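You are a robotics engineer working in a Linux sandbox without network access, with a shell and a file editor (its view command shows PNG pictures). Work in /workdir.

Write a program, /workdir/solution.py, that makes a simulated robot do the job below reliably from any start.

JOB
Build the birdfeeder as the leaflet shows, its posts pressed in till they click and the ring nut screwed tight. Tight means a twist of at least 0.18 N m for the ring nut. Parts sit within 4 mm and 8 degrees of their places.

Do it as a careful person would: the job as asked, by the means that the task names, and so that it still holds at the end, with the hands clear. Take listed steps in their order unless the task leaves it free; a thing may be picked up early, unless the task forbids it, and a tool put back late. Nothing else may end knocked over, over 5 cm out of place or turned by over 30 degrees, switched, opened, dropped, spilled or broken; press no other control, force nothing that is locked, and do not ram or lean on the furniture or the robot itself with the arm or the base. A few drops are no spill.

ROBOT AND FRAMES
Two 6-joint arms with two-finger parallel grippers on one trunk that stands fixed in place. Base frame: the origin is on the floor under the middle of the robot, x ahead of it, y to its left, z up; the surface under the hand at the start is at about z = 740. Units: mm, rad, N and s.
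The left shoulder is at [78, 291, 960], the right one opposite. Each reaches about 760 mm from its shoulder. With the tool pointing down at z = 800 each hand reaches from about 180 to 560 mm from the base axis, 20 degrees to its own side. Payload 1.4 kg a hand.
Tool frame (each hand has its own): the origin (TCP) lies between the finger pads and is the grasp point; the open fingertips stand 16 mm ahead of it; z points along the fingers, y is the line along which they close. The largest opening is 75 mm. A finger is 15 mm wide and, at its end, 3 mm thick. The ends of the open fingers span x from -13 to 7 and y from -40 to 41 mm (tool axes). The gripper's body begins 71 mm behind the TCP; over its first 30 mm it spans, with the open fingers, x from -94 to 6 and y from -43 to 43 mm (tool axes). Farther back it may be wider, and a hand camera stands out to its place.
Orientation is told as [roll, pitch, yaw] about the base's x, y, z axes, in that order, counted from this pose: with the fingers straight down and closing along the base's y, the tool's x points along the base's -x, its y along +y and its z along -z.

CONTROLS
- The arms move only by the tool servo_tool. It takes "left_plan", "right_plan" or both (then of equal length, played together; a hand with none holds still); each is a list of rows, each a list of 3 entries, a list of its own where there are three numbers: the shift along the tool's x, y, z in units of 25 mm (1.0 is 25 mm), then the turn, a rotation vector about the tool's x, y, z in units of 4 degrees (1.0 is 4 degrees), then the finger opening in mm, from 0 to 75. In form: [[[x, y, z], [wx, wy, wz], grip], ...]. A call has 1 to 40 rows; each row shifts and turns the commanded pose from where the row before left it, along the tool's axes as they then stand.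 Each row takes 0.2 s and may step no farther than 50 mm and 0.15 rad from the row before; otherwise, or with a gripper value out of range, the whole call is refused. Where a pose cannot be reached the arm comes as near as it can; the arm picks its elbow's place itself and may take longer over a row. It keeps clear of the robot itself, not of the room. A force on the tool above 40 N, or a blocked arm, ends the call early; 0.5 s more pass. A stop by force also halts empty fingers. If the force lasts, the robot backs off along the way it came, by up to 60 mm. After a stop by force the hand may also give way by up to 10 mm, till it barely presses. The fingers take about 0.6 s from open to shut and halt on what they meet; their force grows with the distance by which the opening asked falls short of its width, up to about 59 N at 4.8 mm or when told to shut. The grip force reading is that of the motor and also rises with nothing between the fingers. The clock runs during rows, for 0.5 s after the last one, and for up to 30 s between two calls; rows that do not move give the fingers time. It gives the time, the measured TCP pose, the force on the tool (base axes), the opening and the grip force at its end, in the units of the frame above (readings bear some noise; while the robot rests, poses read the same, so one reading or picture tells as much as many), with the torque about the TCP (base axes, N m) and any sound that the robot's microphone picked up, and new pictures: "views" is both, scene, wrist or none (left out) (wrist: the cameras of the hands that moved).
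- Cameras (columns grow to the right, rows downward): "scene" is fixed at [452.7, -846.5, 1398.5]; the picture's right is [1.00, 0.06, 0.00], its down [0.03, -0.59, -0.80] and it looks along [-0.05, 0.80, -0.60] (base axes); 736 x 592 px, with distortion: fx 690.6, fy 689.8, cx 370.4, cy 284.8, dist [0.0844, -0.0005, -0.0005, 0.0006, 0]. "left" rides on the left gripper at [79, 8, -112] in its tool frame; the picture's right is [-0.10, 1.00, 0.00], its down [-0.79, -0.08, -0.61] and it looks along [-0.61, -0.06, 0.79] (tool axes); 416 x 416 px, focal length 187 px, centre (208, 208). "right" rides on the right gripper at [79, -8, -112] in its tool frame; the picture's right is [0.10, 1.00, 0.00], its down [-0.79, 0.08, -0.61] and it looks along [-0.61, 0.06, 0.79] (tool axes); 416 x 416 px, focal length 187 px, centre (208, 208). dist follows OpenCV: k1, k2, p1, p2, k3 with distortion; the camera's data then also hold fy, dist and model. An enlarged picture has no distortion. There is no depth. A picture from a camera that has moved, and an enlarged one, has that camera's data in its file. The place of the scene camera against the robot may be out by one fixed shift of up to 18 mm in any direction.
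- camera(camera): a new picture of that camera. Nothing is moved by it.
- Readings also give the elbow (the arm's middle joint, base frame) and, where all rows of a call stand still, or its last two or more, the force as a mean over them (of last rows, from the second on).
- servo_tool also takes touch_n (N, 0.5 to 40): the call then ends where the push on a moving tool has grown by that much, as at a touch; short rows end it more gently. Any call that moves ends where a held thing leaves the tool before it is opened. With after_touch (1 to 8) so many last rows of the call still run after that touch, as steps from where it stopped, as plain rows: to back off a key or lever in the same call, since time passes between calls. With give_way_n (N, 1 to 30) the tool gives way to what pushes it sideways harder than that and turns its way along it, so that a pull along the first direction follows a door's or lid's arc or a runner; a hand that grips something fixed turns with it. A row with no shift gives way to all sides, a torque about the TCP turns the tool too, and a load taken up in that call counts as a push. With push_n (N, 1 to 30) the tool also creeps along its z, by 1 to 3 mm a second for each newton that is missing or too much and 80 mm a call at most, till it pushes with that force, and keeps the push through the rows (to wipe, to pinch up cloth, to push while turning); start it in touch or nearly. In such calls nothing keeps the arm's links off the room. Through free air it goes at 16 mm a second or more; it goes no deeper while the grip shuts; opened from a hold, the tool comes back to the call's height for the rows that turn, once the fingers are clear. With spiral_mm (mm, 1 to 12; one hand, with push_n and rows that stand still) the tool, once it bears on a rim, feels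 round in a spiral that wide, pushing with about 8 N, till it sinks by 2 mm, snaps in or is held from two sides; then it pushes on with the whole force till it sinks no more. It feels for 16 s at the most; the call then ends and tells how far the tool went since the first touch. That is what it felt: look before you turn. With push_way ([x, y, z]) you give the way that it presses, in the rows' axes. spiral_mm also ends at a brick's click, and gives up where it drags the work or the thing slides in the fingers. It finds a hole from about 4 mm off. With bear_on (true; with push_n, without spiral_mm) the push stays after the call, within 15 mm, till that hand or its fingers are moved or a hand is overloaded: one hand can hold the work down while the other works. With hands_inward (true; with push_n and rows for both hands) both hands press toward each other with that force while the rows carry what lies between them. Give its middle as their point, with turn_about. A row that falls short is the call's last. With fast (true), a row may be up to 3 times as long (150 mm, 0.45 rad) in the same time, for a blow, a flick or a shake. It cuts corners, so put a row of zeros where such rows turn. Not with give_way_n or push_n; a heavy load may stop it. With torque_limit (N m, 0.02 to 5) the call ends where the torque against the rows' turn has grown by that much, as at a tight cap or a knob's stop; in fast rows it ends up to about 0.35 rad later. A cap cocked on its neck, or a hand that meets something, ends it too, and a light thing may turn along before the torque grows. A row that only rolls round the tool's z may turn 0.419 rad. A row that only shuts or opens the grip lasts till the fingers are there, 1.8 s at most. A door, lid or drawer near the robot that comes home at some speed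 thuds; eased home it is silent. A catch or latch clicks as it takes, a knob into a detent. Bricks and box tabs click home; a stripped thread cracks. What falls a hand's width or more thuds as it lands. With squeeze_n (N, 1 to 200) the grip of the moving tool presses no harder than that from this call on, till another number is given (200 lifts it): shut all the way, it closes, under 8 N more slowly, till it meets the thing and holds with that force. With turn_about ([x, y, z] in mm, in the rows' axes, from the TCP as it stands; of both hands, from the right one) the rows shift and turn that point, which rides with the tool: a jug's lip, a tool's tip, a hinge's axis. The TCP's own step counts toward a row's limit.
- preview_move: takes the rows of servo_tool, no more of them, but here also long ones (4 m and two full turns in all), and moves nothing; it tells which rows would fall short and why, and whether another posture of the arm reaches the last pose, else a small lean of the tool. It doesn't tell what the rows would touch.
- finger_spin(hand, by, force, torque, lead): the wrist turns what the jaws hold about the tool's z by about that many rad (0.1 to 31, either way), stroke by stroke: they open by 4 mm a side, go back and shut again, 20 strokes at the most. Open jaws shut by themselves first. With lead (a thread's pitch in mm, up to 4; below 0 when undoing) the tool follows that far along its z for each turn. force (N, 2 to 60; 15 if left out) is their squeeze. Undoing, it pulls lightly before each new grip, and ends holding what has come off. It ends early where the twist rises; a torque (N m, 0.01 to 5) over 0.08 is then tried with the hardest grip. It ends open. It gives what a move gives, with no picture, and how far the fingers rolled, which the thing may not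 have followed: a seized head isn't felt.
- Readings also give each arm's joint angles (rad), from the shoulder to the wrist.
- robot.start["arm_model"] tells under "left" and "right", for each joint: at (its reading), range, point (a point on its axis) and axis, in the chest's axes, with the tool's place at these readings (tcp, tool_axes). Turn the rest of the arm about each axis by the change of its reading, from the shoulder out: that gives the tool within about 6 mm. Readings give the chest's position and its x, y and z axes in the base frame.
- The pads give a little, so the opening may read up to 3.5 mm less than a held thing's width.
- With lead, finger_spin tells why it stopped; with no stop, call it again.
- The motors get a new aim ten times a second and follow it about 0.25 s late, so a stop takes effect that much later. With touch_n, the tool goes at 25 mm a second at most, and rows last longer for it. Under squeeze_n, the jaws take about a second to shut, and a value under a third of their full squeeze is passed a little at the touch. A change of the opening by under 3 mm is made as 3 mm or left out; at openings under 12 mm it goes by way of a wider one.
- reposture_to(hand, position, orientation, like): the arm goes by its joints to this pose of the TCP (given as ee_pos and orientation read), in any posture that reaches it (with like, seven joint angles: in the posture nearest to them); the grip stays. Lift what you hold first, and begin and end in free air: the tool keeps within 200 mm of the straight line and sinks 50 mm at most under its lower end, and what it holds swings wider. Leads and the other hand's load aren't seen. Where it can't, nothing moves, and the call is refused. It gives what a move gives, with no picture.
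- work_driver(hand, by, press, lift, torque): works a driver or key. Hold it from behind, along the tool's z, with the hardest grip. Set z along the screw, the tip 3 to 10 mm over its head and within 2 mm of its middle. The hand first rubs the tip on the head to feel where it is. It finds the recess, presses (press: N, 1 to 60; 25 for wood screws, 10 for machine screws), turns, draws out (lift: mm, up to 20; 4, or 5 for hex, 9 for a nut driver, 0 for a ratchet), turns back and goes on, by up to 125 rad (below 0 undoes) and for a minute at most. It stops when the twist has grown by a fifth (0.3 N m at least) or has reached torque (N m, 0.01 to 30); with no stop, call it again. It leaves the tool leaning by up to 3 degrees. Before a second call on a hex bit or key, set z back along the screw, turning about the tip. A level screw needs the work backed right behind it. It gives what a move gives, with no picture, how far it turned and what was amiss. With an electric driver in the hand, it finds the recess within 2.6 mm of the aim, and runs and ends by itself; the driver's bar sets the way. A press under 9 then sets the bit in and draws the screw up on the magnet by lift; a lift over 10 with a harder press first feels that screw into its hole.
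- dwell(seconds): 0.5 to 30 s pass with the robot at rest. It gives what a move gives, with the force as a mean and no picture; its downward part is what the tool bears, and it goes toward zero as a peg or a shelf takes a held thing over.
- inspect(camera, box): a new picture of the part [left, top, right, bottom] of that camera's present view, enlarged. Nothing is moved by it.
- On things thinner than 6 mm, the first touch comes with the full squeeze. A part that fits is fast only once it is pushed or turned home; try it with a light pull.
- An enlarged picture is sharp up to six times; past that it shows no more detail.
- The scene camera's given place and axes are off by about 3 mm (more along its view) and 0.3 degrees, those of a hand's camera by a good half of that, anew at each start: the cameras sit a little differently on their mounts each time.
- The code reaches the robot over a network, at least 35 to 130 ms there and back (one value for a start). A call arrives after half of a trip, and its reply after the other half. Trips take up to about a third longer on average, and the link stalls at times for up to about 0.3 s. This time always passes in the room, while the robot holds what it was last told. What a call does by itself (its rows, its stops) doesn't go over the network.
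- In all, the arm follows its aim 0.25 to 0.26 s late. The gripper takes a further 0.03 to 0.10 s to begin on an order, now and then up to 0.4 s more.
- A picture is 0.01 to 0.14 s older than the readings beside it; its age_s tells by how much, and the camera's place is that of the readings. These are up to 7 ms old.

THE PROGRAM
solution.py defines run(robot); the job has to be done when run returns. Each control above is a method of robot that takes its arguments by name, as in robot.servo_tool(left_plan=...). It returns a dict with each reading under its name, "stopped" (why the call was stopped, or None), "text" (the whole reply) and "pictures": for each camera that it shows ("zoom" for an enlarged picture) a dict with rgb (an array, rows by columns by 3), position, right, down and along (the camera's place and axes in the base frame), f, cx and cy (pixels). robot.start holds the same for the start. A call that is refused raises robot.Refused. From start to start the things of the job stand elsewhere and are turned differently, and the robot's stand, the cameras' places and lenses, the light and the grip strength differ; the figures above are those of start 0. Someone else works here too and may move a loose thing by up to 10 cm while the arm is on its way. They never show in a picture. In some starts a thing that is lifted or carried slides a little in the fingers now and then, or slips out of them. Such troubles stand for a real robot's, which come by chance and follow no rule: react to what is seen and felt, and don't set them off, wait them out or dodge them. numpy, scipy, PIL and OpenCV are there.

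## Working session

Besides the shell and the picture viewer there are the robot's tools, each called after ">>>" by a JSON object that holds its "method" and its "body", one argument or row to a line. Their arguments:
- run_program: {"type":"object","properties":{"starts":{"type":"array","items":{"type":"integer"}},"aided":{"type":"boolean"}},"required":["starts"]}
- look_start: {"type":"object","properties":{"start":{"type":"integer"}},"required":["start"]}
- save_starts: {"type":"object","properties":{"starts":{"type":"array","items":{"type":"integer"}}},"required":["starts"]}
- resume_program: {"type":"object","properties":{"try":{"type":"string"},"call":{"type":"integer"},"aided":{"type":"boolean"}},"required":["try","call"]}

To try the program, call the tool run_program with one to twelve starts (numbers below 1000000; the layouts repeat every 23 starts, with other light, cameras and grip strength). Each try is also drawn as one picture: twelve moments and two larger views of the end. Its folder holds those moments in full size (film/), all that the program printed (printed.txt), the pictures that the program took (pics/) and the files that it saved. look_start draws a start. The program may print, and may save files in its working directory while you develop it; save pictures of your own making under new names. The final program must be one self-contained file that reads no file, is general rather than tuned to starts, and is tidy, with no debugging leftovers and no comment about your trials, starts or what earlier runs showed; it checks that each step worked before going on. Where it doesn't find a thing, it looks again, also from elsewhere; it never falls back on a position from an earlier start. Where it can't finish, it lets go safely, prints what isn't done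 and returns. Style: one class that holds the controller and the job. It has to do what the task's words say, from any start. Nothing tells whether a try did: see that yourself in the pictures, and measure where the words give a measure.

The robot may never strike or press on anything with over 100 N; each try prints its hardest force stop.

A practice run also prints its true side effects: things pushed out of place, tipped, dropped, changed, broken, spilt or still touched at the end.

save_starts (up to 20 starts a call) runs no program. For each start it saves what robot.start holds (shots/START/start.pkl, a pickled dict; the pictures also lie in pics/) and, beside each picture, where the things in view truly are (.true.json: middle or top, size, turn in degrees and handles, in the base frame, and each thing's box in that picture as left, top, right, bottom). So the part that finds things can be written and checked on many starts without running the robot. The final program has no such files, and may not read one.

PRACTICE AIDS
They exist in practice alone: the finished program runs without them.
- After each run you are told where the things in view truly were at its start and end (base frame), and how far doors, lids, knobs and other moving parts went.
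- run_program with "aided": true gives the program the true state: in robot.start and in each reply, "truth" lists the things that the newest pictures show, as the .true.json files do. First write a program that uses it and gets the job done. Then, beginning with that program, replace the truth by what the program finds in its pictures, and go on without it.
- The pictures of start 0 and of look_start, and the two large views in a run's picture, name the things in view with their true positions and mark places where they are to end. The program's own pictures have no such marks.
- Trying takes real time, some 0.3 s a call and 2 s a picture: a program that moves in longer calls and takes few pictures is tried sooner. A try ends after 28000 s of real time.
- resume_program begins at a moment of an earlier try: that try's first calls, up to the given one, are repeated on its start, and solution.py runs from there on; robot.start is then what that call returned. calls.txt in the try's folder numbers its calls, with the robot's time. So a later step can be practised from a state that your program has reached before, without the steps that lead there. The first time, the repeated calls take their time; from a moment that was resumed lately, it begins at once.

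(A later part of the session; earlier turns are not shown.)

```bash
cd /workdir && cat src/d_plan.py
```

```text
# ---------------------------------------------------------------- planning

HOVER = 50
PAD = np.array(list(product(np.linspace(-6, 7, 14), np.linspace(-6, 16, 23))))
ROUND = radians(np.arange(0, 360, 15))
TILTS = radians([-25, -12, 0, 12, 24, 35, 45, 55, 65, 78, 90])


def pinch(point, headings, width, depth, cost=0.0, lean=0.0):
    """Ways to close the fingers on a point of a part, along lines with these headings."""
    return [Record(point=np.array(point, float), width=width, depth=depth, cost=cost,
                   across=np.array([cos(a) * cos(lean), sin(a) * cos(lean), sin(lean)])) for a in headings]


def kind_of(pinches, turns, mouth, clear=0.0, drop=0.0):
    """How a part is held, and the turns that leave it alike. Heights above its seat: where it meets
    its guide, where it is clear of the feeder, and from where it may slide home by itself."""
    return Record(pinches=sum(pinches, []), turns=about(2, np.array(turns)), mouth=mouth,
                  clear=max(clear, mouth), drop=drop)


QUARTERS, HALVES, ACROSS = ROUND[::6], ROUND[::12], ROUND[6::12]
SEAT = Record(cone=FLOOR, post=FLOOR, pane=FLOOR + 15, cup=FLOOR, perch=FLOOR, frame=FLOOR + POST_SHOULDER,
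              roof=FLOOR + POST_SHOULDER + 9, washer=FLOOR + POST_SHOULDER + 75,
              nut=FLOOR + POST_SHOULDER + 80)
KINDS = {
    'cone': kind_of([pinch((0, 0, 34.5), ROUND, 18, 7)], ROUND, ROD_TOP - SEAT.cone, drop=130),
    'post': kind_of([pinch((0, 0, 112), QUARTERS, 18, 13), pinch((0, 0, 131.3), ROUND, 10, 4.6, 3)],
                    QUARTERS, SOCKET_TOP - SEAT.post),
    'pane': kind_of([pinch((x, 0, 96), ACROSS, 3, 12, abs(x) / 20) for x in (-28, -14, 0, 14, 28)], HALVES,
                    FLOOR + POST_SHOULDER - SEAT.pane, FLOOR + POST_TOP - SEAT.pane, 50),
    'cup': kind_of([pinch((18.6 * cos(a), 18.6 * sin(a), 20.5), [a + turn], 2, 5, 0, lean) for a in ROUND
                    for turn, lean in ((0, -0.124), (pi, 0.124))], ROUND, RING_TOP - SEAT.cup),
    'perch': kind_of([pinch((x, 0, 37), ACROSS, 12, 8, abs(x) / 20 + 12 * abs(sin(2 * lean)), lean)
                      for x in (-40, -20, 0, 20, 40) for lean in radians([0, 20, -20, 35, -35])],
                     HALVES, RIM - SEAT.perch),
    'frame': kind_of([pinch((44.5 * cos(a) - x * sin(a), 44.5 * sin(a) + x * cos(a), 6), HALVES + a, 29, 5,
                            abs(x) / 10) for a in QUARTERS for x in (-14, 0, 14)],
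                     QUARTERS, POST_TOP - POST_SHOULDER, ROD_TOP - SEAT.frame),
    'roof': kind_of([pinch((0, 0, 56.5), ROUND, 29, 9)], QUARTERS, ROD_TOP - SEAT.roof - 3),
    'washer': kind_of([pinch((0, 0, 2.5), ROUND, 26, 2.5)], ROUND, ROD_TOP - SEAT.washer),
}


def seats(kind):
    """Where the parts of a kind belong, in the base's frame."""
    places = {'post': [about(2, a) @ shift(45, 45) for a in QUARTERS],
              'pane': [about(2, a) @ shift(0, 45) for a in QUARTERS],
              'perch': [about(2, a) @ shift(0, 107) for a in QUARTERS],
              'cup': [shift(79 * k, -79) for k in SIGNS]}.get(kind, [np.eye(4)])
    return [place @ shift(z=getattr(SEAT, kind)) for place in places]


def grips_on(kind, where, floor):
    """Tool poses for taking a part that lies at where, with the fingertips kept above the floor."""
    tools, widths, costs = [], [], []
    for way in KINDS[kind].pinches:
        point, across = carry(where, way.point), where[:3, :3] @ way.across
        if abs(across[2]) > 0.65:
            continue
        depth = min(way.depth, point[2] - floor - 0.8)
        level = about(2, np.arctan2(-across[0], across[1])) @ about(0, np.arcsin(across[2]))
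        frames = about(1, pi - TILTS)
        ahead, up = (frames[:, k, (0, 2)] @ PAD.T for k in (0, 2))
        lowest = up.min(1)
        touching = up <= lowest[:, None] + depth + way.depth
        middle = (ahead * touching).sum(1) / touching.sum(1)
        tools += list(shift(*point) @ level @ shift(-middle, 0, -lowest - depth) @ frames)
        widths += [way.width] * len(TILTS)
        costs += list(way.cost + np.abs(TILTS - 0.15) * 2)
    return np.array(tools).reshape(-1, 4, 4), np.array(widths), np.array(costs)


def clearance(balls, obstacles, enough=30.0):
    """For each set of balls, how near it comes to the table or to a (shape, pose) obstacle."""
    points, radii = balls[..., :3].reshape(-1, 3), balls[..., 3].ravel()
    room = np.minimum(points[:, 2] - radii - TABLE + np.where(radii < 5, 10, 0), enough)
    for shape, where in obstacles:
        reach = np.abs(where[:3, :3]) @ (shape.high - shape.low) / 2 + enough
        near = np.arange(len(points))
        for axis, middle in zip((1, 0, 2), carry(where, shape.middle)[[1, 0, 2]]):
            near = near[np.abs(points[near, axis] - middle) < reach[axis] + radii[near]]
        if len(near):
            room[near] = np.minimum(room[near], distance(shape, carry(inv(where), points[near])) - radii[near])
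    return room.reshape(balls.shape[:-1]).min(-1)


def merit(model, tools, openings, obstacles, enough=7.0):
    """How well the arm can stand at tool poses: up to enough, and -inf where it can't."""
    rows = np.c_[tools.reshape(-1, 16), np.broadcast_to(openings, tools.shape[:-2]).ravel()]
    joints = joints_for(model, tools.reshape(-1, 4, 4))
    spare, out = leeway(joints), np.full(len(rows), -np.inf)
    usable = np.flatnonzero(spare > 0.09)
    _, first, same = np.unique(np.round(rows[usable] @ np.sqrt(np.arange(2, 19)), 5),
                               return_index=True, return_inverse=True)
    first = usable[first]
    for opening in np.unique(rows[first, 16]):
        chosen = first[rows[first, 16] == opening]
        for part in np.array_split(chosen, len(chosen) // 300 + 1):
            out[part] = clearance(arm_balls(model, joints[part], hand_balls(model.side, opening)), obstacles, enough)
    out[usable] = out[first][same]
    out = np.where(out > 1, out - 16 * np.maximum(0.3 - spare, 0), -np.inf)
    return out.reshape(tools.shape[:-2])


def pick_options(model, kind, where, floor, obstacles, lift):
    """Grips (the tool in the part's frame) that the arm can reach and lift, with their merits."""
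    tools, widths, costs = grips_on(kind, where, floor)
    openings = np.minimum(widths + 12, 75)
    value = merit(model, tools, openings, obstacles + [(SHAPES[kind], where)], 4) + 3
    for height in np.linspace(0, lift, 4):
        good = np.isfinite(value)
        value[good] = np.minimum(value[good], merit(model, shift(z=height) @ tools[good], openings[good], obstacles))
    good = np.isfinite(value)
    return inv(where) @ tools[good], widths[good], (value - costs)[good]


def place_options(model, grips, widths, goals, obstacles, hover, drop):
    """For each grip and goal, the merit of coming down from hover, and the height to let go at."""
    tools = goals[None] @ grips[:, None]
    openings = np.broadcast_to(widths[:, None] + 7.0, tools.shape[:2])
    value = np.full(tools.shape[:2], np.inf)
    best, release = -value, np.zeros_like(value)
    heights = np.linspace(hover, 0, int(hover // 14) + 2)
    for height in heights:
        good = value > -np.inf
        value[good] = np.minimum(value[good], merit(model, shift(z=height) @ tools[good], openings[good], obstacles))
        if height <= drop:
            better = value - height / 10 > best
            best[better], release[better] = value[better] - height / 10, height
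    return best, release


def route(model, start, goal, tool_balls, obstacles, random):
    """Corner points of a way through the joints' space that keeps clear of things, or None."""
    def room(joints):
        return clearance(arm_balls(model, joints, tool_balls), obstacles, 16)

    ends = np.array([start, goal])
    at_ends = room(ends)

    def clear(joints):
        away = norm((joints[:, None] - ends) * LEVERS, axis=2)
        return room(joints) >= np.minimum((at_ends - 1 + 0.12 * away).min(1), 15)

    def passable(a, b):
        return clear(np.linspace(a, b, int(norm((b - a) * LEVERS) / 9) + 2)).all()

    if passable(start, goal):
        return ends
    tools = links(model, ends)[3]
    nodes = [ends] + [joints_for(model, away) for step in (25, 60, 110, 170)
                      for away in (shift(z=step) @ tools, tools @ shift(z=-step))]
    for spread in (60, 100, 150):
        between = start + np.outer(random.uniform(-0.2, 1.2, 120).clip(0, 1), goal - start)
        nodes.append(between + random.normal(size=(120, 6)) * spread / np.maximum(LEVERS, 300) - (0, 0.2, 0.1, 0, 0, 0))
        points = np.vstack(nodes)[2:].clip(LOW + 0.09, HIGH - 0.09)
        points = np.vstack([ends, points[clear(points)]])
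        cost = norm((points[:, None] - points) * LEVERS, axis=2) + 20
        proven = set()
        for _ in range(250):
            before = dijkstra(cost, indices=1, return_predecessors=True)[1]
            way = [0]
            while way[-1] > 1 or way == [0]:
                way.append(before[way[-1]])
            if way[-1] < 0:
                break
            for edge in zip(way, way[1:]):
                if edge not in proven and not passable(*points[list(edge)]):
                    cost[edge] = cost[edge[::-1]] = 0
                    break
                proven.add(edge)
            else:
                return points[way]
    return None
```

```bash
cd /workdir && cat src/c_vision.py
```

```text
# ---------------------------------------------------------------- pictures

PICTURE = 416
NEAR, FAR = (6, 4, 3, 2, 2, 1.5), (12, 8, 6, 4, 3, 2, 2, 1.5)


def gradients(image):
    smooth = cv2.GaussianBlur(image.astype(np.float32), (0, 0), 0.8)
    return dict(dx=cv2.Scharr(smooth, -1, 1, 0) / 32, dy=cv2.Scharr(smooth, -1, 0, 1) / 32)


def view_of(picture, camera, balls):
    """A picture with its gradients, the camera's pose, and the hand's balls that may hide things."""
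    return Record(rgb=picture['rgb'], f=picture['f'], centre=np.array([picture['cx'], picture['cy']]) - 0.5,
                  camera=camera, balls=balls[(balls[:, :3] - camera[:3, 3]) @ camera[:3, 2] > balls[:, 3] + 15],
                  **gradients(picture['rgb']))


def shadowless(view):
    """The view with gradients of hue alone."""
    return Record(**{**vars(view), **gradients(60 * np.diff(np.log(view.rgb + 12.0)))})


def pixels(view, points):
    local = carry(inv(view.camera), points)
    return local[..., :2] / np.maximum(local[..., 2:], 1e-3) * view.f + view.centre


def at_height(view, spots, height):
    rays = np.c_[(np.atleast_2d(spots) - view.centre) / view.f, np.ones(np.size(spots) // 2)] @ view.camera[:3, :3].T
    return view.camera[:3, 3] + rays * (height - view.camera[2, 3]) / np.minimum(rays[:, 2:], -1e-3)


def outline(shape, eye):
    """Points and directions of the shape's edges and contours, as seen from eye."""
    points, along, radius, core = np.split(shape.edges, (3, 6, 7), axis=1)
    out = unit(np.cross(along, points - eye))
    out = radius * out + core * np.sign(out.round(3))
    bars = radius[:, 0] > 0
    x, y, z, r, slope, side = shape.flanks.T
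    ratio = (r + slope * (eye[2] - z)) / np.maximum(np.hypot(eye[0] - x, eye[1] - y), 1e-6)
    angle = np.arctan2(eye[1] - y, eye[0] - x) + side * np.arccos(np.clip(ratio, -1, 1))
    rim = np.c_[x + r * cos(angle), y + r * sin(angle), z]
    up = unit(np.c_[slope * cos(angle), slope * sin(angle), np.ones(len(z))]) * (np.abs(ratio) < 1)[:, None]
    return np.vstack([points + out, (points - out)[bars], rim]), np.vstack([along, along[bars], up])


def hidden(shape, eye, points, grow=-0.15):
    """Which points the shape's solids hide from eye."""
    rays = points - eye
    rays[np.abs(rays) < 1e-9] = 1e-9
    middle, half = shape.blocks[:, None, :3], shape.blocks[:, None, 3:] + grow
    a, b = (middle - half - eye) / rays, (middle + half - eye) / rays
    enter, leave = np.minimum(a, b).max(2), np.maximum(a, b).min(2)
    out = ((enter < leave) & (enter < 1) & (leave > 0)).any(0)
    for x, y, foot, top, r, slope in shape.lathes:
        a, b = (foot - grow - eye[2]) / rays[:, 2], (top + grow - eye[2]) / rays[:, 2]
        enter, leave = np.maximum(np.minimum(a, b), 0), np.minimum(np.maximum(a, b), 1)
        off, r, growth = eye[:2] - (x, y), r + grow + slope * (eye[2] - foot), slope * rays[:, 2]
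        a, b = (rays[:, :2] ** 2).sum(1) - growth ** 2, rays[:, :2] @ off - r * growth
        t = np.array([enter, leave, np.clip(-b / np.where(np.abs(a) < 1e-9, 1e-9, a), enter, leave)])
        out |= (enter < leave) & (((a * t + 2 * b) * t).min(0) + off @ off < r * r)
    return out


def in_sight(view, points, obstacles):
    eye = view.camera[:3, 3]
    spots = pixels(view, points)
    seen = (spots > 3).all(1) & (spots < np.array(view.rgb.shape[1::-1]) - 4).all(1)
    seen &= (points - eye) @ view.camera[:3, 2] > 20
    rays, centres = unit(points - eye), view.balls[:, :3] - eye
    reach = np.minimum(rays @ centres.T, norm(points - eye, axis=1)[:, None])
    seen &= ((centres ** 2).sum(1) - reach * (2 * rays @ centres.T - reach) > (view.balls[:, 3] + 0.7) ** 2).all(1)
    for shape, where in obstacles:
        back = inv(where)
        seen[seen] = ~hidden(shape, carry(back, eye), carry(back, points[seen]), 0.3)
    return seen


def samples(view, shape, where, obstacles=()):
    """The shape's visible edge points: in its own frame, in the picture, and their normals there."""
    eye = carry(inv(where), view.camera[:3, 3])
    points, along = outline(shape, eye)
    seen = ~hidden(shape, eye, points) & (norm(np.cross(along, unit(points - eye)), axis=1) > 0.2)
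    seen[seen] = in_sight(view, carry(where, points[seen]), obstacles)
    points, along = points[seen], along[seen]
    spots = pixels(view, carry(where, points))
    along = unit(pixels(view, carry(where, points + 0.1 * along)) - spots)
    return points, spots, along[:, ::-1] * (-1, 1)


def edge_strength(view, spots, normals, taps=(0,)):
    """The colour gradient across edges, at several spots for each normal."""
    maps = [(spots + tap * normals[:, None, ::-1] * (1, -1)).astype(np.float32) for tap in taps]
    dx, dy = (sum(cv2.remap(d, m, None, cv2.INTER_LINEAR) for m in maps) for d in (view.dx, view.dy))
    nx, ny = normals.T.astype(np.float32)[:, :, None, None]
    return np.maximum(norm(dx * nx + dy * ny, axis=2) - norm(dx * ny - dy * nx, axis=2), 0) / len(taps)


def nearest_edges(view, spots, normals, reach):
    """How far along its normal each spot has an edge, and a weight for it."""
    steps = np.arange(-reach - 1, reach + 1.01, 0.5)
    g = edge_strength(view, spots[:, None] + steps[:, None] * normals[:, None], normals, (-1.5, 0, 1.5))
    middle = g[:, 2:-2]
    peak = (middle >= g[:, 1:-3]) & (middle > g[:, 3:-1]) & (middle >= g[:, :-4]) & (middle >= g[:, 4:])
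    score = peak * middle / (middle + 8) * np.exp(-(steps[2:-2] / reach) ** 2)
    k, rows = score.argmax(1) + 2, np.arange(len(spots))
    a, b, c = g[rows, k - 2], g[rows, k], g[rows, k + 2]
    offset = steps[k] + np.clip(0.5 * (a - c) / np.minimum(a - 2 * b + c, -1e-6), -0.5, 0.5)
    return offset, (score.max(1) > 0) * b * b / (b * b + 16)


def best_slide(view, spots, normals, reach):
    """The shift in the picture that lays the spots on edges best, and how well."""
    pick = np.linspace(0, len(spots) - 1, min(len(spots), 150)).astype(int)
    steps = np.linspace(-reach, reach, 2 * int(min(reach / 1.5, 20)) + 1)
    grid = np.stack(np.meshgrid(steps, steps), -1).reshape(-1, 2)
    g = edge_strength(view, spots[pick, None] + grid, normals[pick])
    score = (g / (g + 6)).mean(0) * np.exp(-0.15 * (grid ** 2).sum(1) / reach ** 2)
    return grid[score.argmax()], score.max()


def fit(views, shape, start, spread, obstacles=(), search=0, anchor=None, reaches=NEAR):
    """Fits the shape's pose to the edges in the views.

    spread is how far its anchor point is expected to lie from start: mm along and degrees about
    the outer axes. The result's quality is the share of the edge points in view that were found.
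    """
    anchor = shape.middle if anchor is None else anchor
    prior = np.diag(np.r_[spread[:3], radians(spread[3:])] ** -2.0)
    where, first = start, carry(start, anchor)
    for reach in reaches:
        found = []
        for view in views:
            points, spots, normals = samples(view, shape, where, obstacles)
            if len(points) > 5:
                spots = spots + (best_slide(view, spots, normals, search)[0] if search else 0)
                offset, weight = nearest_edges(view, spots, normals, reach)
                found.append((view, points, spots + offset[:, None] * normals, normals, weight))
        if not found:
            return Record(pose=start, quality=0.0, count=0, information=prior)
        for scale in (0.6 * reach + search, 0.45 * reach, 0.3 * reach, 0.3 * reach):
            pivot = carry(where, anchor)
            information, good = prior.copy(), []
            pull = -prior @ np.r_[pivot - first, turn_of(where @ inv(start))]
            for view, points, targets, normals, weight in found:
                world = carry(where, points)
                local = carry(inv(view.camera), world)
                flat = local[:, :2] / local[:, 2:]
                miss = ((targets - flat * view.f - view.centre) * normals).sum(1)
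                slope = np.c_[normals, -(normals * flat).sum(1)] * view.f / local[:, 2:] @ view.camera[:3, :3].T
                slope = np.c_[slope, np.cross(world - pivot, slope)]
                trust = weight / (1 + (miss / scale) ** 2) ** 2
                information += slope.T @ (slope * trust[:, None])
                pull += slope.T @ (trust * miss)
                good += list((np.abs(miss) < 1.2) & (weight > 0.2))
            where = nudged(where, np.linalg.solve(information, pull), pivot)
        search = 0
    return Record(pose=where, quality=np.mean(good), count=sum(good), information=information)


CALIBRATION_SPREAD = np.r_[[12] * 3, [0.7] * 2, 0.8, 1, 1, [2.5] * 3, 0.1, 0.15, 0.5, [0.4] * 3, radians([0.2] * 3)]


def level(where):
    return shift(*where[:2, 3], TABLE) @ about(2, yaw_of(where))


def calibration(side, mount, sightings):
    """The arm model and camera mount that explain the sightings, and each sighting's miss in mm.

    A sighting holds the joint readings, the pose of a landmark on the table as the camera saw it
    there, the landmark's number, and how many mm it may be out.
    """
    reads, seen, marks, spreads = (np.array(column) for column in zip(*sightings))
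    marks = np.unique(marks, return_inverse=True)[1]
    as_read = links(arm_model(side), reads)[3]
    first = (as_read @ mount @ seen)[np.unique(marks, return_index=True)[1]]

    def unpacked(values):
        return arm_model(side, values), nudged(mount, values[14:20], np.zeros(3))

    def misses(values):
        model, camera = unpacked(values)
        x, y, yaw = values[20:].reshape(-1, 3)[marks].T
        tools, where = links(model, reads)[3], shift(x, y, TABLE) @ about(2, yaw)
        error = where @ inv(tools @ camera @ seen)
        middle = (tools[..., 3] + where[..., 3])[..., None] / 2
        return np.c_[(error @ middle - middle)[:, :3, 0], turn_of(error) * 200], (tools - as_read)[:, :3, 3].mean(0)

    def costs(values):
        miss, drift = misses(values)
        return np.r_[(miss / spreads[:, None]).ravel(), drift / 4, values[:20] / CALIBRATION_SPREAD]

    start = np.r_[np.zeros(20), np.ravel([(*where[:2, 3], yaw_of(where)) for where in first])]
    values = least_squares(costs, start, method='lm').x
    return *unpacked(values), np.abs(misses(values)[0]).max(1)


def tints(view):
    """Per pixel: the logarithms of red over green, green over blue, and green; and whether the table may show."""
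    size = len(view.rgb)
    x, y, _ = at_height(view, np.indices((size, size))[::-1].reshape(2, -1).T, TABLE).T.reshape(3, size, size)
    free = np.ones((size, size), np.uint8)
    depth = (view.balls[:, :3] - view.camera[:3, 3]) @ view.camera[:3, 2]
    for spot, radius, far in zip(pixels(view, view.balls[:, :3]), view.balls[:, 3], depth):
        cv2.circle(free, tuple(int(c) for c in spot), int(1.15 * (radius + 3) * view.f / far), 0, -1)
    red, green, blue = np.moveaxis(np.log(cv2.GaussianBlur(view.rgb.astype(np.float32), (0, 0), 0.7) + 6), 2, 0)
    return np.dstack([red - green, green - blue, green]), (free > 0) & (x > 100) & (x < 950) & (np.abs(y) < 750)


def table_tint(view):
    tint, free = tints(view)
    table = tint[free]
    table = table[table[:, 2] >= np.median(table[:, 2])]
    return np.median(table[table[:, 1] <= np.percentile(table[:, 1], 70), :2], axis=0)


def colours(view, table):
    """Masks of the parts' colours, judged against the table's tint, and of where the table may show."""
    tint, free = tints(view)
    a, b, green = np.moveaxis(tint - (*table, 0), 2, 0)
    width = int(60 * view.f / max(view.camera[2, 3] - TABLE, 100)) | 1
    shade = green - cv2.morphologyEx(green, cv2.MORPH_CLOSE, np.ones((width, width), np.uint8))
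    verdant, wood = a < -0.15, (a > 0.18) & (a < 0.55) & (b > 0.05) & (b < 0.55)
    amber = (a > 0.2) & (a < 0.7) & (b > 0.3)
    masks = dict(base=wood | verdant | amber, frame=wood, post=wood, pane=amber, rack=wood | amber, roof=verdant,
                 perch=verdant, cup=binary_fill_holes(a > 0.48),
                 cone=(b > 0.45) & (a > 0) & (a < 0.33) & (b > 2.5 * a),
                 nut=(a > -0.08) & (a < 0.45) & (b > 1.2 * a) & (b - 0.3 * shade > 0.22) & (b > 0.03),
                 washer=(shade < -0.5) & (np.abs(a) < 0.15) & (b < 0.06))
    return {kind: mask & free for kind, mask in masks.items()}, free


def silhouette(view, solids, where, border):
    """The outline of the solids filled in, with a margin round it, and its corner in the picture."""
    polygons = [pixels(view, carry(where, corners)).clip(-400, 800) for corners in solids]
    every = np.vstack(polygons)
    corner = np.floor(every.min(0)).astype(int) - border
    canvas = np.zeros((np.ceil(every.max(0)).astype(int) + border + 1 - corner)[::-1], np.uint8)
    for polygon in polygons:
        cv2.fillConvexPoly(canvas, cv2.convexHull(np.round((polygon - corner) * 8).astype(np.int32)), 1, 8, 3)
    return canvas, corner


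def likeness(view, mask, free, solids, where, reach):
    """Slides the solids' silhouette over the mask. Returns the best score and the pose there."""
    inside, corner = silhouette(view, solids, where, 6)
    around = cv2.dilate(inside, np.ones((11, 11), np.uint8)) - cv2.dilate(inside, np.ones((3, 3), np.uint8))
    size = (inside.shape[1] + 2 * reach, inside.shape[0] + 2 * reach)
    cut = np.array([[1, 0, reach - corner[0]], [0, 1, reach - corner[1]]], float)
    mask, free = (cv2.warpAffine(image, cut, size) for image in (mask, free))
    inside, around = (np.float32(image / max(image.sum(), 1)) for image in (inside, around))
    score = (cv2.matchTemplate(mask, 1.3 * inside - around, cv2.TM_CCORR)
             - 0.3 * cv2.matchTemplate(free, inside, cv2.TM_CCORR))
    _, best, _, spot = cv2.minMaxLoc(score)
    middle = carry(where, np.vstack(solids).mean(0))
    return best, shift(*(at_height(view, pixels(view, middle) + spot - reach, middle[2])[0] - middle)) @ where


def guesses(view, mask, free, solids, attitudes):
    """For each patch of the mask, the poses on the table that would explain it, the best first."""
    corners = np.vstack(solids)
    size = np.ptp(corners, axis=0).max()
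    count, _, stats, centres = cv2.connectedComponentsWithStats(
        cv2.morphologyEx(mask.astype(np.uint8), cv2.MORPH_CLOSE, np.ones((3, 3), np.uint8)))
    out = []
    for (_, _, width, height, area), centre in zip(stats[1:], centres[1:]):
        scale = view.f / ((at_height(view, centre, TABLE)[0] - view.camera[:3, 3]) @ view.camera[:3, 2])
        if area < 12 or not 0.5 < max(width, height) / (size * scale) < 5:
            continue
        shrink = min(1.0, 48 / (size * scale))
        small = Record(camera=view.camera, f=view.f * shrink, centre=(view.centre + 0.5) * shrink - 0.5)
        images = [cv2.resize(np.float32(image), None, fx=shrink, fy=shrink, interpolation=cv2.INTER_AREA)
                  for image in (mask, free)]
        options = []
        for family in attitudes:
            tries = []
            for attitude in family:
                middle = carry(attitude, corners.mean(0)) + (0, 0, TABLE)
                where = shift(*(at_height(view, centre, middle[2])[0] - middle)) @ shift(z=TABLE) @ attitude
                for reach in (int(max(width, height) * shrink / 2) + 4, 5, 2):
                    score, where = likeness(small, *images, solids, where, reach)
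                tries.append(Record(score=score, pose=where))
            options.append(max(tries, key=lambda option: option.score))
        out.append(sorted(options, key=lambda option: -option.score))
    return sorted(out, key=lambda options: -options[0].score)
```

```bash
cd /workdir && cat src/e_class.py
```

```text
# ---------------------------------------------------------------- the job

class Builder:
    """Moves the arms, keeps track of the parts and builds the feeder. A step that fails raises RuntimeError."""

    def __init__(self, robot):
        self.robot, self.reading = robot, robot.start
        self.random = np.random.default_rng(0)
        self.things, self.arms = [], []
        for name, side in (('left', 1), ('right', -1)):
            arm = Record(name=name, side=side, plain=arm_model(side), model=arm_model(side), opening=75.0,
                         load=None, parked=False, table=None, sightings=[])
            arm.aim = arm.read = read_pose(robot.start, name)
            arm.mount = arm.first_mount = arm.told_mount = inv(arm.read) @ camera_pose(robot.start['pictures'][name])
            self.arms.append(arm)

    # ------------------------------------------------------------ where things are

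    def note(self, reply):
        self.reading = reply
        for arm in self.arms:
            arm.read = read_pose(reply, arm.name)

    def joints(self, arm):
        return joints_for(arm.plain, arm.read)

    def tool(self, arm):
        return links(arm.model, self.joints(arm))[3]

    def width(self, arm):
        return self.reading[arm.name + '_width']

    def balls(self, arm):
        return arm_balls(arm.model, self.joints(arm), hand_balls(arm.side, self.width(arm)))

    def other(self, arm):
        return self.arms[arm is self.arms[0]]

    def all_of(self, kind):
        return [thing for thing in self.things if thing.kind == kind and not thing.lost]

    @property
    def base(self):
        return self.things[0]

    def missing(self):
        return [kind for kind, count in COUNTS.items() if len(self.all_of(kind)) < count]

    def add(self, kind, where, holder=None):
        """Notes a thing that was found, which may be one that had been lost."""
        lost = [thing for thing in self.things if thing.kind == kind and thing.lost]
        if lost:
            return self.move(lost[0], where)
        thing = Record(kind=kind, pose=where, holder=holder, grip=None, lost=False)
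        self.things.insert(0 if kind == 'base' else len(self.things), thing)
        for part, places in RACK_PLACES.items() if kind == 'rack' else ():
            for place in places:
                self.add(part, where @ place, thing)

    def move(self, thing, where):
        """Notes that a thing, with all that it holds, stands at where."""
        for part in self.things:
            if part.holder is thing:
                part.pose = where @ inv(thing.pose) @ part.pose
        thing.pose, thing.lost = where, False

    def standing(self, *without):
        """The things that stand about, as (shape, pose)."""
        return [(SHAPES[thing.kind], thing.pose) for thing in self.things
                if thing.grip is None and not (thing.holder or thing).lost
                and not any(thing is other for other in without)]

    def obstacles(self, arm=None, *without):
        """What the arms must keep clear of; for one arm, the other arm too."""
        shapes = [CHEST] + [shape for kind, shape in UNSEEN.items() if not self.all_of(kind)]
        if arm:
            coarse = np.array([(-20, 0, -10, 40), (-44, 0, -70, 65), (-44, 0, -150, 40), (60, 0, -121, 45)], float)
            balls = arm_balls(self.other(arm).model, self.joints(self.other(arm)), coarse)
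            shapes.append(shape_of(*(lathe(x, y, z - r, z + r, r, r) for x, y, z, r in balls)))
        return self.standing(*without) + [(shape, np.eye(4)) for shape in shapes]

    # ------------------------------------------------------------ moving

    def play(self, arm, aims, **options):
        """Sends the hand through commanded poses, a row each. Returns whether it was stopped short."""
        arm.parked = False
        for first in range(0, len(aims), 40):
            poses = np.array([arm.aim, *aims[first:first + 40]])
            rows = [[list(step[:3, 3] / 25), list(turn_of(step) / radians(4)), float(arm.opening)]
                    for step in inv(poses[:-1]) @ poses[1:]]
            try:
                self.note(self.robot.servo_tool(**{arm.name + '_plan': rows}, **options))
            except self.robot.Refused as refusal:
                raise RuntimeError(str(refusal)) from None
            arm.aim = poses[-1]
            if self.reading['stopped'] or 'out of reach' in self.reading['text']:
                arm.aim = arm.read
                return True
        return False

    def glide(self, arm, aim, pace=20.0, rests=0, **options):
        """Moves the commanded pose straight to aim, by at most pace mm a row."""
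        start = arm.aim
        step = gap(start, aim)
        count = int(max(norm(step[:3]) / pace, norm(step[3:]) / 0.1)) + 1
        aims = [nudged(start, step * k / count, start[:3, 3]) for k in range(1, count + 1)]
        return self.play(arm, aims + [aim] * rests, **options)

    def aim_for(self, arm, tool):
        return links(arm.plain, joints_for(arm.model, tool))[3]

    def reach(self, arm, tool, pace=20.0, **options):
        """Moves the hand straight to a true pose."""
        return self.glide(arm, self.aim_for(arm, tool), pace, **options)

    def creep(self, arm, step, rows=3):
        """Moves the commanded joints slowly by a step."""
        start = joints_for(arm.plain, arm.aim)
        return self.play(arm, links(arm.plain, np.linspace(start, start + step, rows + 1)[1:])[3])

    def lack(self, arm, tool):
        return joints_for(arm.model, tool) - self.joints(arm)

    def settle(self, arm, tool, point, tolerance):
        """Makes up for the arm's lag, till a point that rides with the tool is where it belongs."""
        for _ in range(5):
            if norm(carry(self.tool(arm), point) - carry(tool, point)) < tolerance:
                break
            if self.creep(arm, self.lack(arm, tool)):
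                raise RuntimeError('the %s hand met something' % arm.name)

    def travel(self, arm, tool):
        """Takes the hand and its load to a true pose, round whatever is in the way."""
        balls = hand_balls(arm.side, max(self.width(arm), arm.opening))
        if arm.load:
            balls = np.vstack([balls, placed_balls(inv(arm.load.grip), balls_of(SHAPES[arm.load.kind]))])
        corners = route(arm.model, self.joints(arm), joints_for(arm.model, tool), balls,
                        self.obstacles(arm), self.random)
        if corners is None:
            raise RuntimeError('there is no free way for the %s hand' % arm.name)
        aims = links(arm.plain, np.vstack([np.linspace(a, b, 200) for a, b in zip(corners, corners[1:])]))[3]
        steps = inv(aims[:-1]) @ aims[1:]
        effort = np.maximum(norm(steps[:, :3, 3], axis=1) / 36, norm(turn_of(steps), axis=1) / 0.125)
        effort = np.r_[0, np.cumsum(effort)]
        to_corner = np.abs(effort[:, None] - np.r_[effort[::200], effort[-1]]).min(1)
        rows = np.r_[0, np.cumsum(np.diff(effort) / np.minimum(0.25 + 0.75 * to_corner[1:], 1))]
        picks = np.searchsorted(rows, np.linspace(0, rows[-1], int(rows[-1]) + 2)[1:]).clip(0, len(aims) - 1)
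        slack = gap(arm.aim, aims[0])
        if norm(slack[:3]) > 8 or norm(slack[3:]) > 0.02:
            self.glide(arm, aims[0])
        if self.play(arm, aims[np.r_[picks, -1]]):
            raise RuntimeError('the %s arm was stopped on its way' % arm.name)

    def set_fingers(self, arm, opening, squeeze=200):
        arm.opening = opening
        self.play(arm, [arm.aim], squeeze_n=squeeze)

    def park(self, arm):
        if not arm.parked:
            self.travel(arm, shift(250, 440 * arm.side, 1030) @ pointing(0.4 * arm.side, 0.25))
            arm.parked = True

    # ------------------------------------------------------------ looking

    def look(self, arm, points=None):
        """A picture from the hand's camera, enlarged round the points if any are given."""
        if points is None:
            picture = self.robot.camera(camera=arm.name)['pictures'][arm.name]
        else:
            spots = pixels(self.lens(arm), points).clip(0, PICTURE)
            half = np.clip(np.ptp(spots, axis=0).max() / 2 + 4, PICTURE / 12, PICTURE / 2)
            middle = ((spots.min(0) + spots.max(0)) / 2).clip(half, PICTURE - half)
            box = np.r_[middle - half, middle + half].clip(0, PICTURE)
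            picture = self.robot.inspect(camera=arm.name, box=[float(side) for side in box])['pictures']['zoom']
        arm.read = camera_pose(picture) @ inv(arm.told_mount)
        return view_of(picture, self.tool(arm) @ arm.mount, np.vstack([
            placed_balls(self.tool(arm), hand_balls(arm.side, self.width(arm))), self.balls(self.other(arm))]))

    def lens(self, arm):
        whole = self.robot.start['pictures'][arm.name]
        return Record(camera=self.tool(arm) @ arm.mount, f=whole['f'], centre=(whole['cx'], whole['cy']))

    def look_at(self, arm, kind, poses, margin):
        """An enlarged picture of a thing that has one of these poses, give or take the margin."""
        corners = np.vstack(hulls(FULL_RACK if kind == 'rack' else SHAPES[kind]))
        if kind == 'base':
            corners = corners[corners[:, 2] <= RIM]
        corners = carry(np.array(poses), corners).reshape(-1, 3)
        return self.look(arm, np.vstack([corners + (margin * i, margin * j, 0) for i, j in CORNERS]))

    def gazes(self, arm, point, distances, tilts=range(-10, 40, 15)):
        """Free poses from which the hand's camera has the point above the fingertips, the nearest first."""
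        azimuth = np.arctan2(point[1] - 300 * arm.side, point[0] - 60)
        heading, tilt, far = np.array(list(product(radians(range(-60, 61, 20)), radians(tilts), distances))).T
        seen = arm.mount[:3, 3] + np.outer(far, (-0.24, 0, 0.97))
        tools = shift(*point) @ pointing(azimuth + heading, tilt) @ shift(*-seen.T)
        eyes = (tools @ arm.mount)[:, :3, 3]
        screens = [(shape, where) for shape, where in self.standing() if shape.high[2] > 100 > len(shape.blocks) * 20]
        good = (merit(arm.model, tools, 75, self.obstacles(arm), 25) > 20) & (tools[:, 2, 3] > TABLE + 100)
        for shape, where in screens:
            good &= ~hidden(shape, carry(inv(where), point), carry(inv(where), eyes), 12)
        tools = tools[good]
        return tools[np.argsort(norm((joints_for(arm.model, tools) - self.joints(arm)) * LEVERS, axis=1))]

    def patches(self, view, table, kind):
        """Guesses at things of this kind in the view, apart from the things that are known."""
        masks, free = colours(view, table)
        known = np.zeros(free.shape, np.uint8)
        for shape, where in self.standing():
            for corners in hulls(shape):
                spots = pixels(view, carry(where, corners)).clip(-2000, 2000)
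                cv2.fillConvexPoly(known, cv2.convexHull(np.int32(spots)), 1)
        known = cv2.dilate(known, np.ones((int(view.f / 45) | 1,) * 2, np.uint8)) > 0
        return guesses(view, masks[kind] & ~known, free & ~known, SOLIDS[kind], attitudes(kind))

    def identify(self, arm, kind, guesses):
        """Looks closely at the guesses for a patch. Returns the fit if such a thing truly is there."""
        view = self.look_at(arm, kind, [guess.pose for guess in guesses], 12)
        patches = self.patches(view, arm.table, kind)
        if not patches:
            return None
        starts = [option.pose for option in patches[0]]
        if kind == 'base':
            starts = starts[0] @ yaws(360, 90)
        shape = FULL_RACK if kind == 'rack' else SHAPES[kind]
        depth, tilt = {'nut': (3, 10), 'base': (10, 3), 'rack': (10, 3)}.get(kind, (4, 1.5))
        best = max((fit([shadowless(view) if kind == 'nut' else view], shape, start, (12, 12, depth, tilt, tilt, 8),
                        self.standing(), 14, reaches=FAR) for start in starts), key=lambda r: r.count * r.quality ** 2)
        best.score = patches[0][0].score
        middle = carry(best.pose, SHAPES[kind].middle)
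        apart = clearance(np.r_[middle, 0][None, None], self.standing())[0] > 1
        if kind == 'nut':
            likely = best.score > 0.6 and best.quality > 0.45
        else:
            likely = best.score > 0.3 and best.quality > 0.65
        return best if likely and apart and within_reach(middle) and best.count > len(shape.edges) / 4 else None

    def scan(self, arm, kinds):
        """Adds the things of these kinds that the hand's camera can make out from where it is."""
        view = self.look(arm)
        arm.table = table_tint(view)
        for kind in kinds:
            for options in self.patches(view, arm.table, kind)[:COUNTS[kind] + 1]:
                middle = carry(options[0].pose, SHAPES[kind].middle)
                near = norm((middle - view.camera[:3, 3])[:2]) < 1.7 * (view.camera[2, 3] - TABLE)
                if kind in self.missing() and options[0].score > 0.25 and within_reach(middle) and near:
                    found = self.identify(arm, kind, options)
                    if found:
                        self.add(kind, found.pose)
        return view

    def search(self, kinds, near=(400, 0)):
        """Looks over the table, beginning near a place, till no thing of these kinds is missing."""
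        spots = [np.array([x, y, TABLE]) for x in (240, 400, 560, 700) for y in range(-525, 526, 150)]
        for variety in (1, 30):
            unseen = list(spots)
            while unseen and set(kinds) & set(self.missing()):
                unseen.sort(key=lambda spot: norm(spot[:2] - near))
                spot = unseen.pop(0)
                arm = self.arms[int(spot[1] < 0)]
                self.park(self.other(arm))
                tools = self.gazes(arm, spot, (270, 320, 380, 450))[:variety]
                if len(tools):
                    arm.opening = 75.0
                    self.travel(arm, self.random.choice(tools))
                    view = self.scan(arm, [kind for kind in self.missing() if kind in kinds])
                    unseen = [spot for spot in unseen if norm(spot - view.camera[:3, 3]) > 400 or not in_sight(
                        view, spot + [(70 * i, 70 * j, 40) for i, j in CORNERS], self.standing()).all()]
        return not set(kinds) & set(self.missing())

    # ------------------------------------------------------------ calibrating

    def calibrate_mount(self, arm):
        """Finds the camera's true place on the hand from its view of the fingers."""
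        tool = self.tool(arm)
        view = self.look(arm, carry(tool, [(7, -48, 16), (7, 48, 16), (7, 0, -30)]))
        view.camera, view.balls = arm.mount, view.balls[:0]
        found = fit([view], fingers_shape(self.width(arm)), np.eye(4), (3, 3, 3, 0.15, 0.15, 0.15),
                    search=14, anchor=np.zeros(3), reaches=FAR)
        if found.quality > 0.75:
            arm.mount = arm.first_mount = inv(found.pose) @ arm.mount
        return found.quality > 0.75

    def calibrate(self, arm, landmark, count):
        """Finds how the arm truly stands against its readings, from views of a thing on the table."""
        self.park(self.other(arm))
        shape = SHAPES[landmark.kind]
        sightings, tried = [], [self.joints(arm)]
        while len(sightings) < count and len(tried) < 3 * count:
            middle = carry(landmark.pose, (*shape.middle[:2], 20))
            tools = self.gazes(arm, middle, (250, 300, 360), range(-10, 60, 15))
            if not len(tools):
                break
            joints = joints_for(arm.model, tools)
            novelty = norm((joints[:, None] - tried) * (1, 1, 1, 1, 1, 0.5), axis=2).min(1)
            choice = (novelty - np.linspace(0, 0.3, len(tools))).argmax() if len(tried) > 1 else 0
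            self.travel(arm, tools[choice])
            tried.append(joints[choice])
            view = self.look_at(arm, landmark.kind, [landmark.pose], 15)
            found = fit([view], shape, landmark.pose, (20, 20, 20, 4, 4, 4), self.standing(landmark), 40, reaches=FAR)
            if found.quality < 0.5:
                self.refind(landmark, arm)
            if found.quality < 0.7 or found.count < len(shape.edges) / 3:
                continue
            spread = 0.5 if landmark is self.base else 1.2
            sightings.append((self.joints(arm), inv(view.camera) @ found.pose, len(arm.sightings), spread))
            model, mount, misses = calibration(arm.side, arm.first_mount, arm.sightings + sightings)
            if misses[len(arm.sightings):].max() > 4.5 * spread:
                sightings = []
                self.move(landmark, level(found.pose))
            else:
                arm.model, arm.mount = model, mount
                self.move(landmark, level(self.tool(arm) @ mount @ sightings[-1][1]))
        arm.sightings += sightings
        return len(sightings) == count

    def refind(self, thing, arm):
        """Looks for a thing that isn't where it was."""
        thing.lost = True
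        self.scan(arm, [thing.kind])
        if not self.search([thing.kind], thing.pose[:2, 3]):
            raise RuntimeError('the %s cannot be found' % thing.kind)

    def survey(self):
        for arm in self.arms:
            self.park(arm)
            for heading in (0.8, -0.3, 1.2):
                if self.calibrate_mount(arm):
                    break
                self.travel(arm, shift(250, 440 * arm.side, 1030) @ pointing(heading * arm.side, 0.1))
        if not self.search(['base', 'rack']):
            raise RuntimeError('the base and the rack cannot be found')
        for arm in self.arms[::-1]:
            if not self.calibrate(arm, self.base, 7):
                raise RuntimeError('the base cannot be seen well')
            if arm.side < 0:
                self.calibrate(arm, self.all_of('rack')[0], 3)
        self.search(['frame', 'roof'], (450, 400))
        for thing in sorted(self.all_of('frame') + self.all_of('roof'), key=lambda thing: thing.kind)[:1]:
            self.calibrate(self.arms[int(thing.pose[1, 3] < 0)], thing, 3)
        self.search(COUNTS, (300, 500))
```

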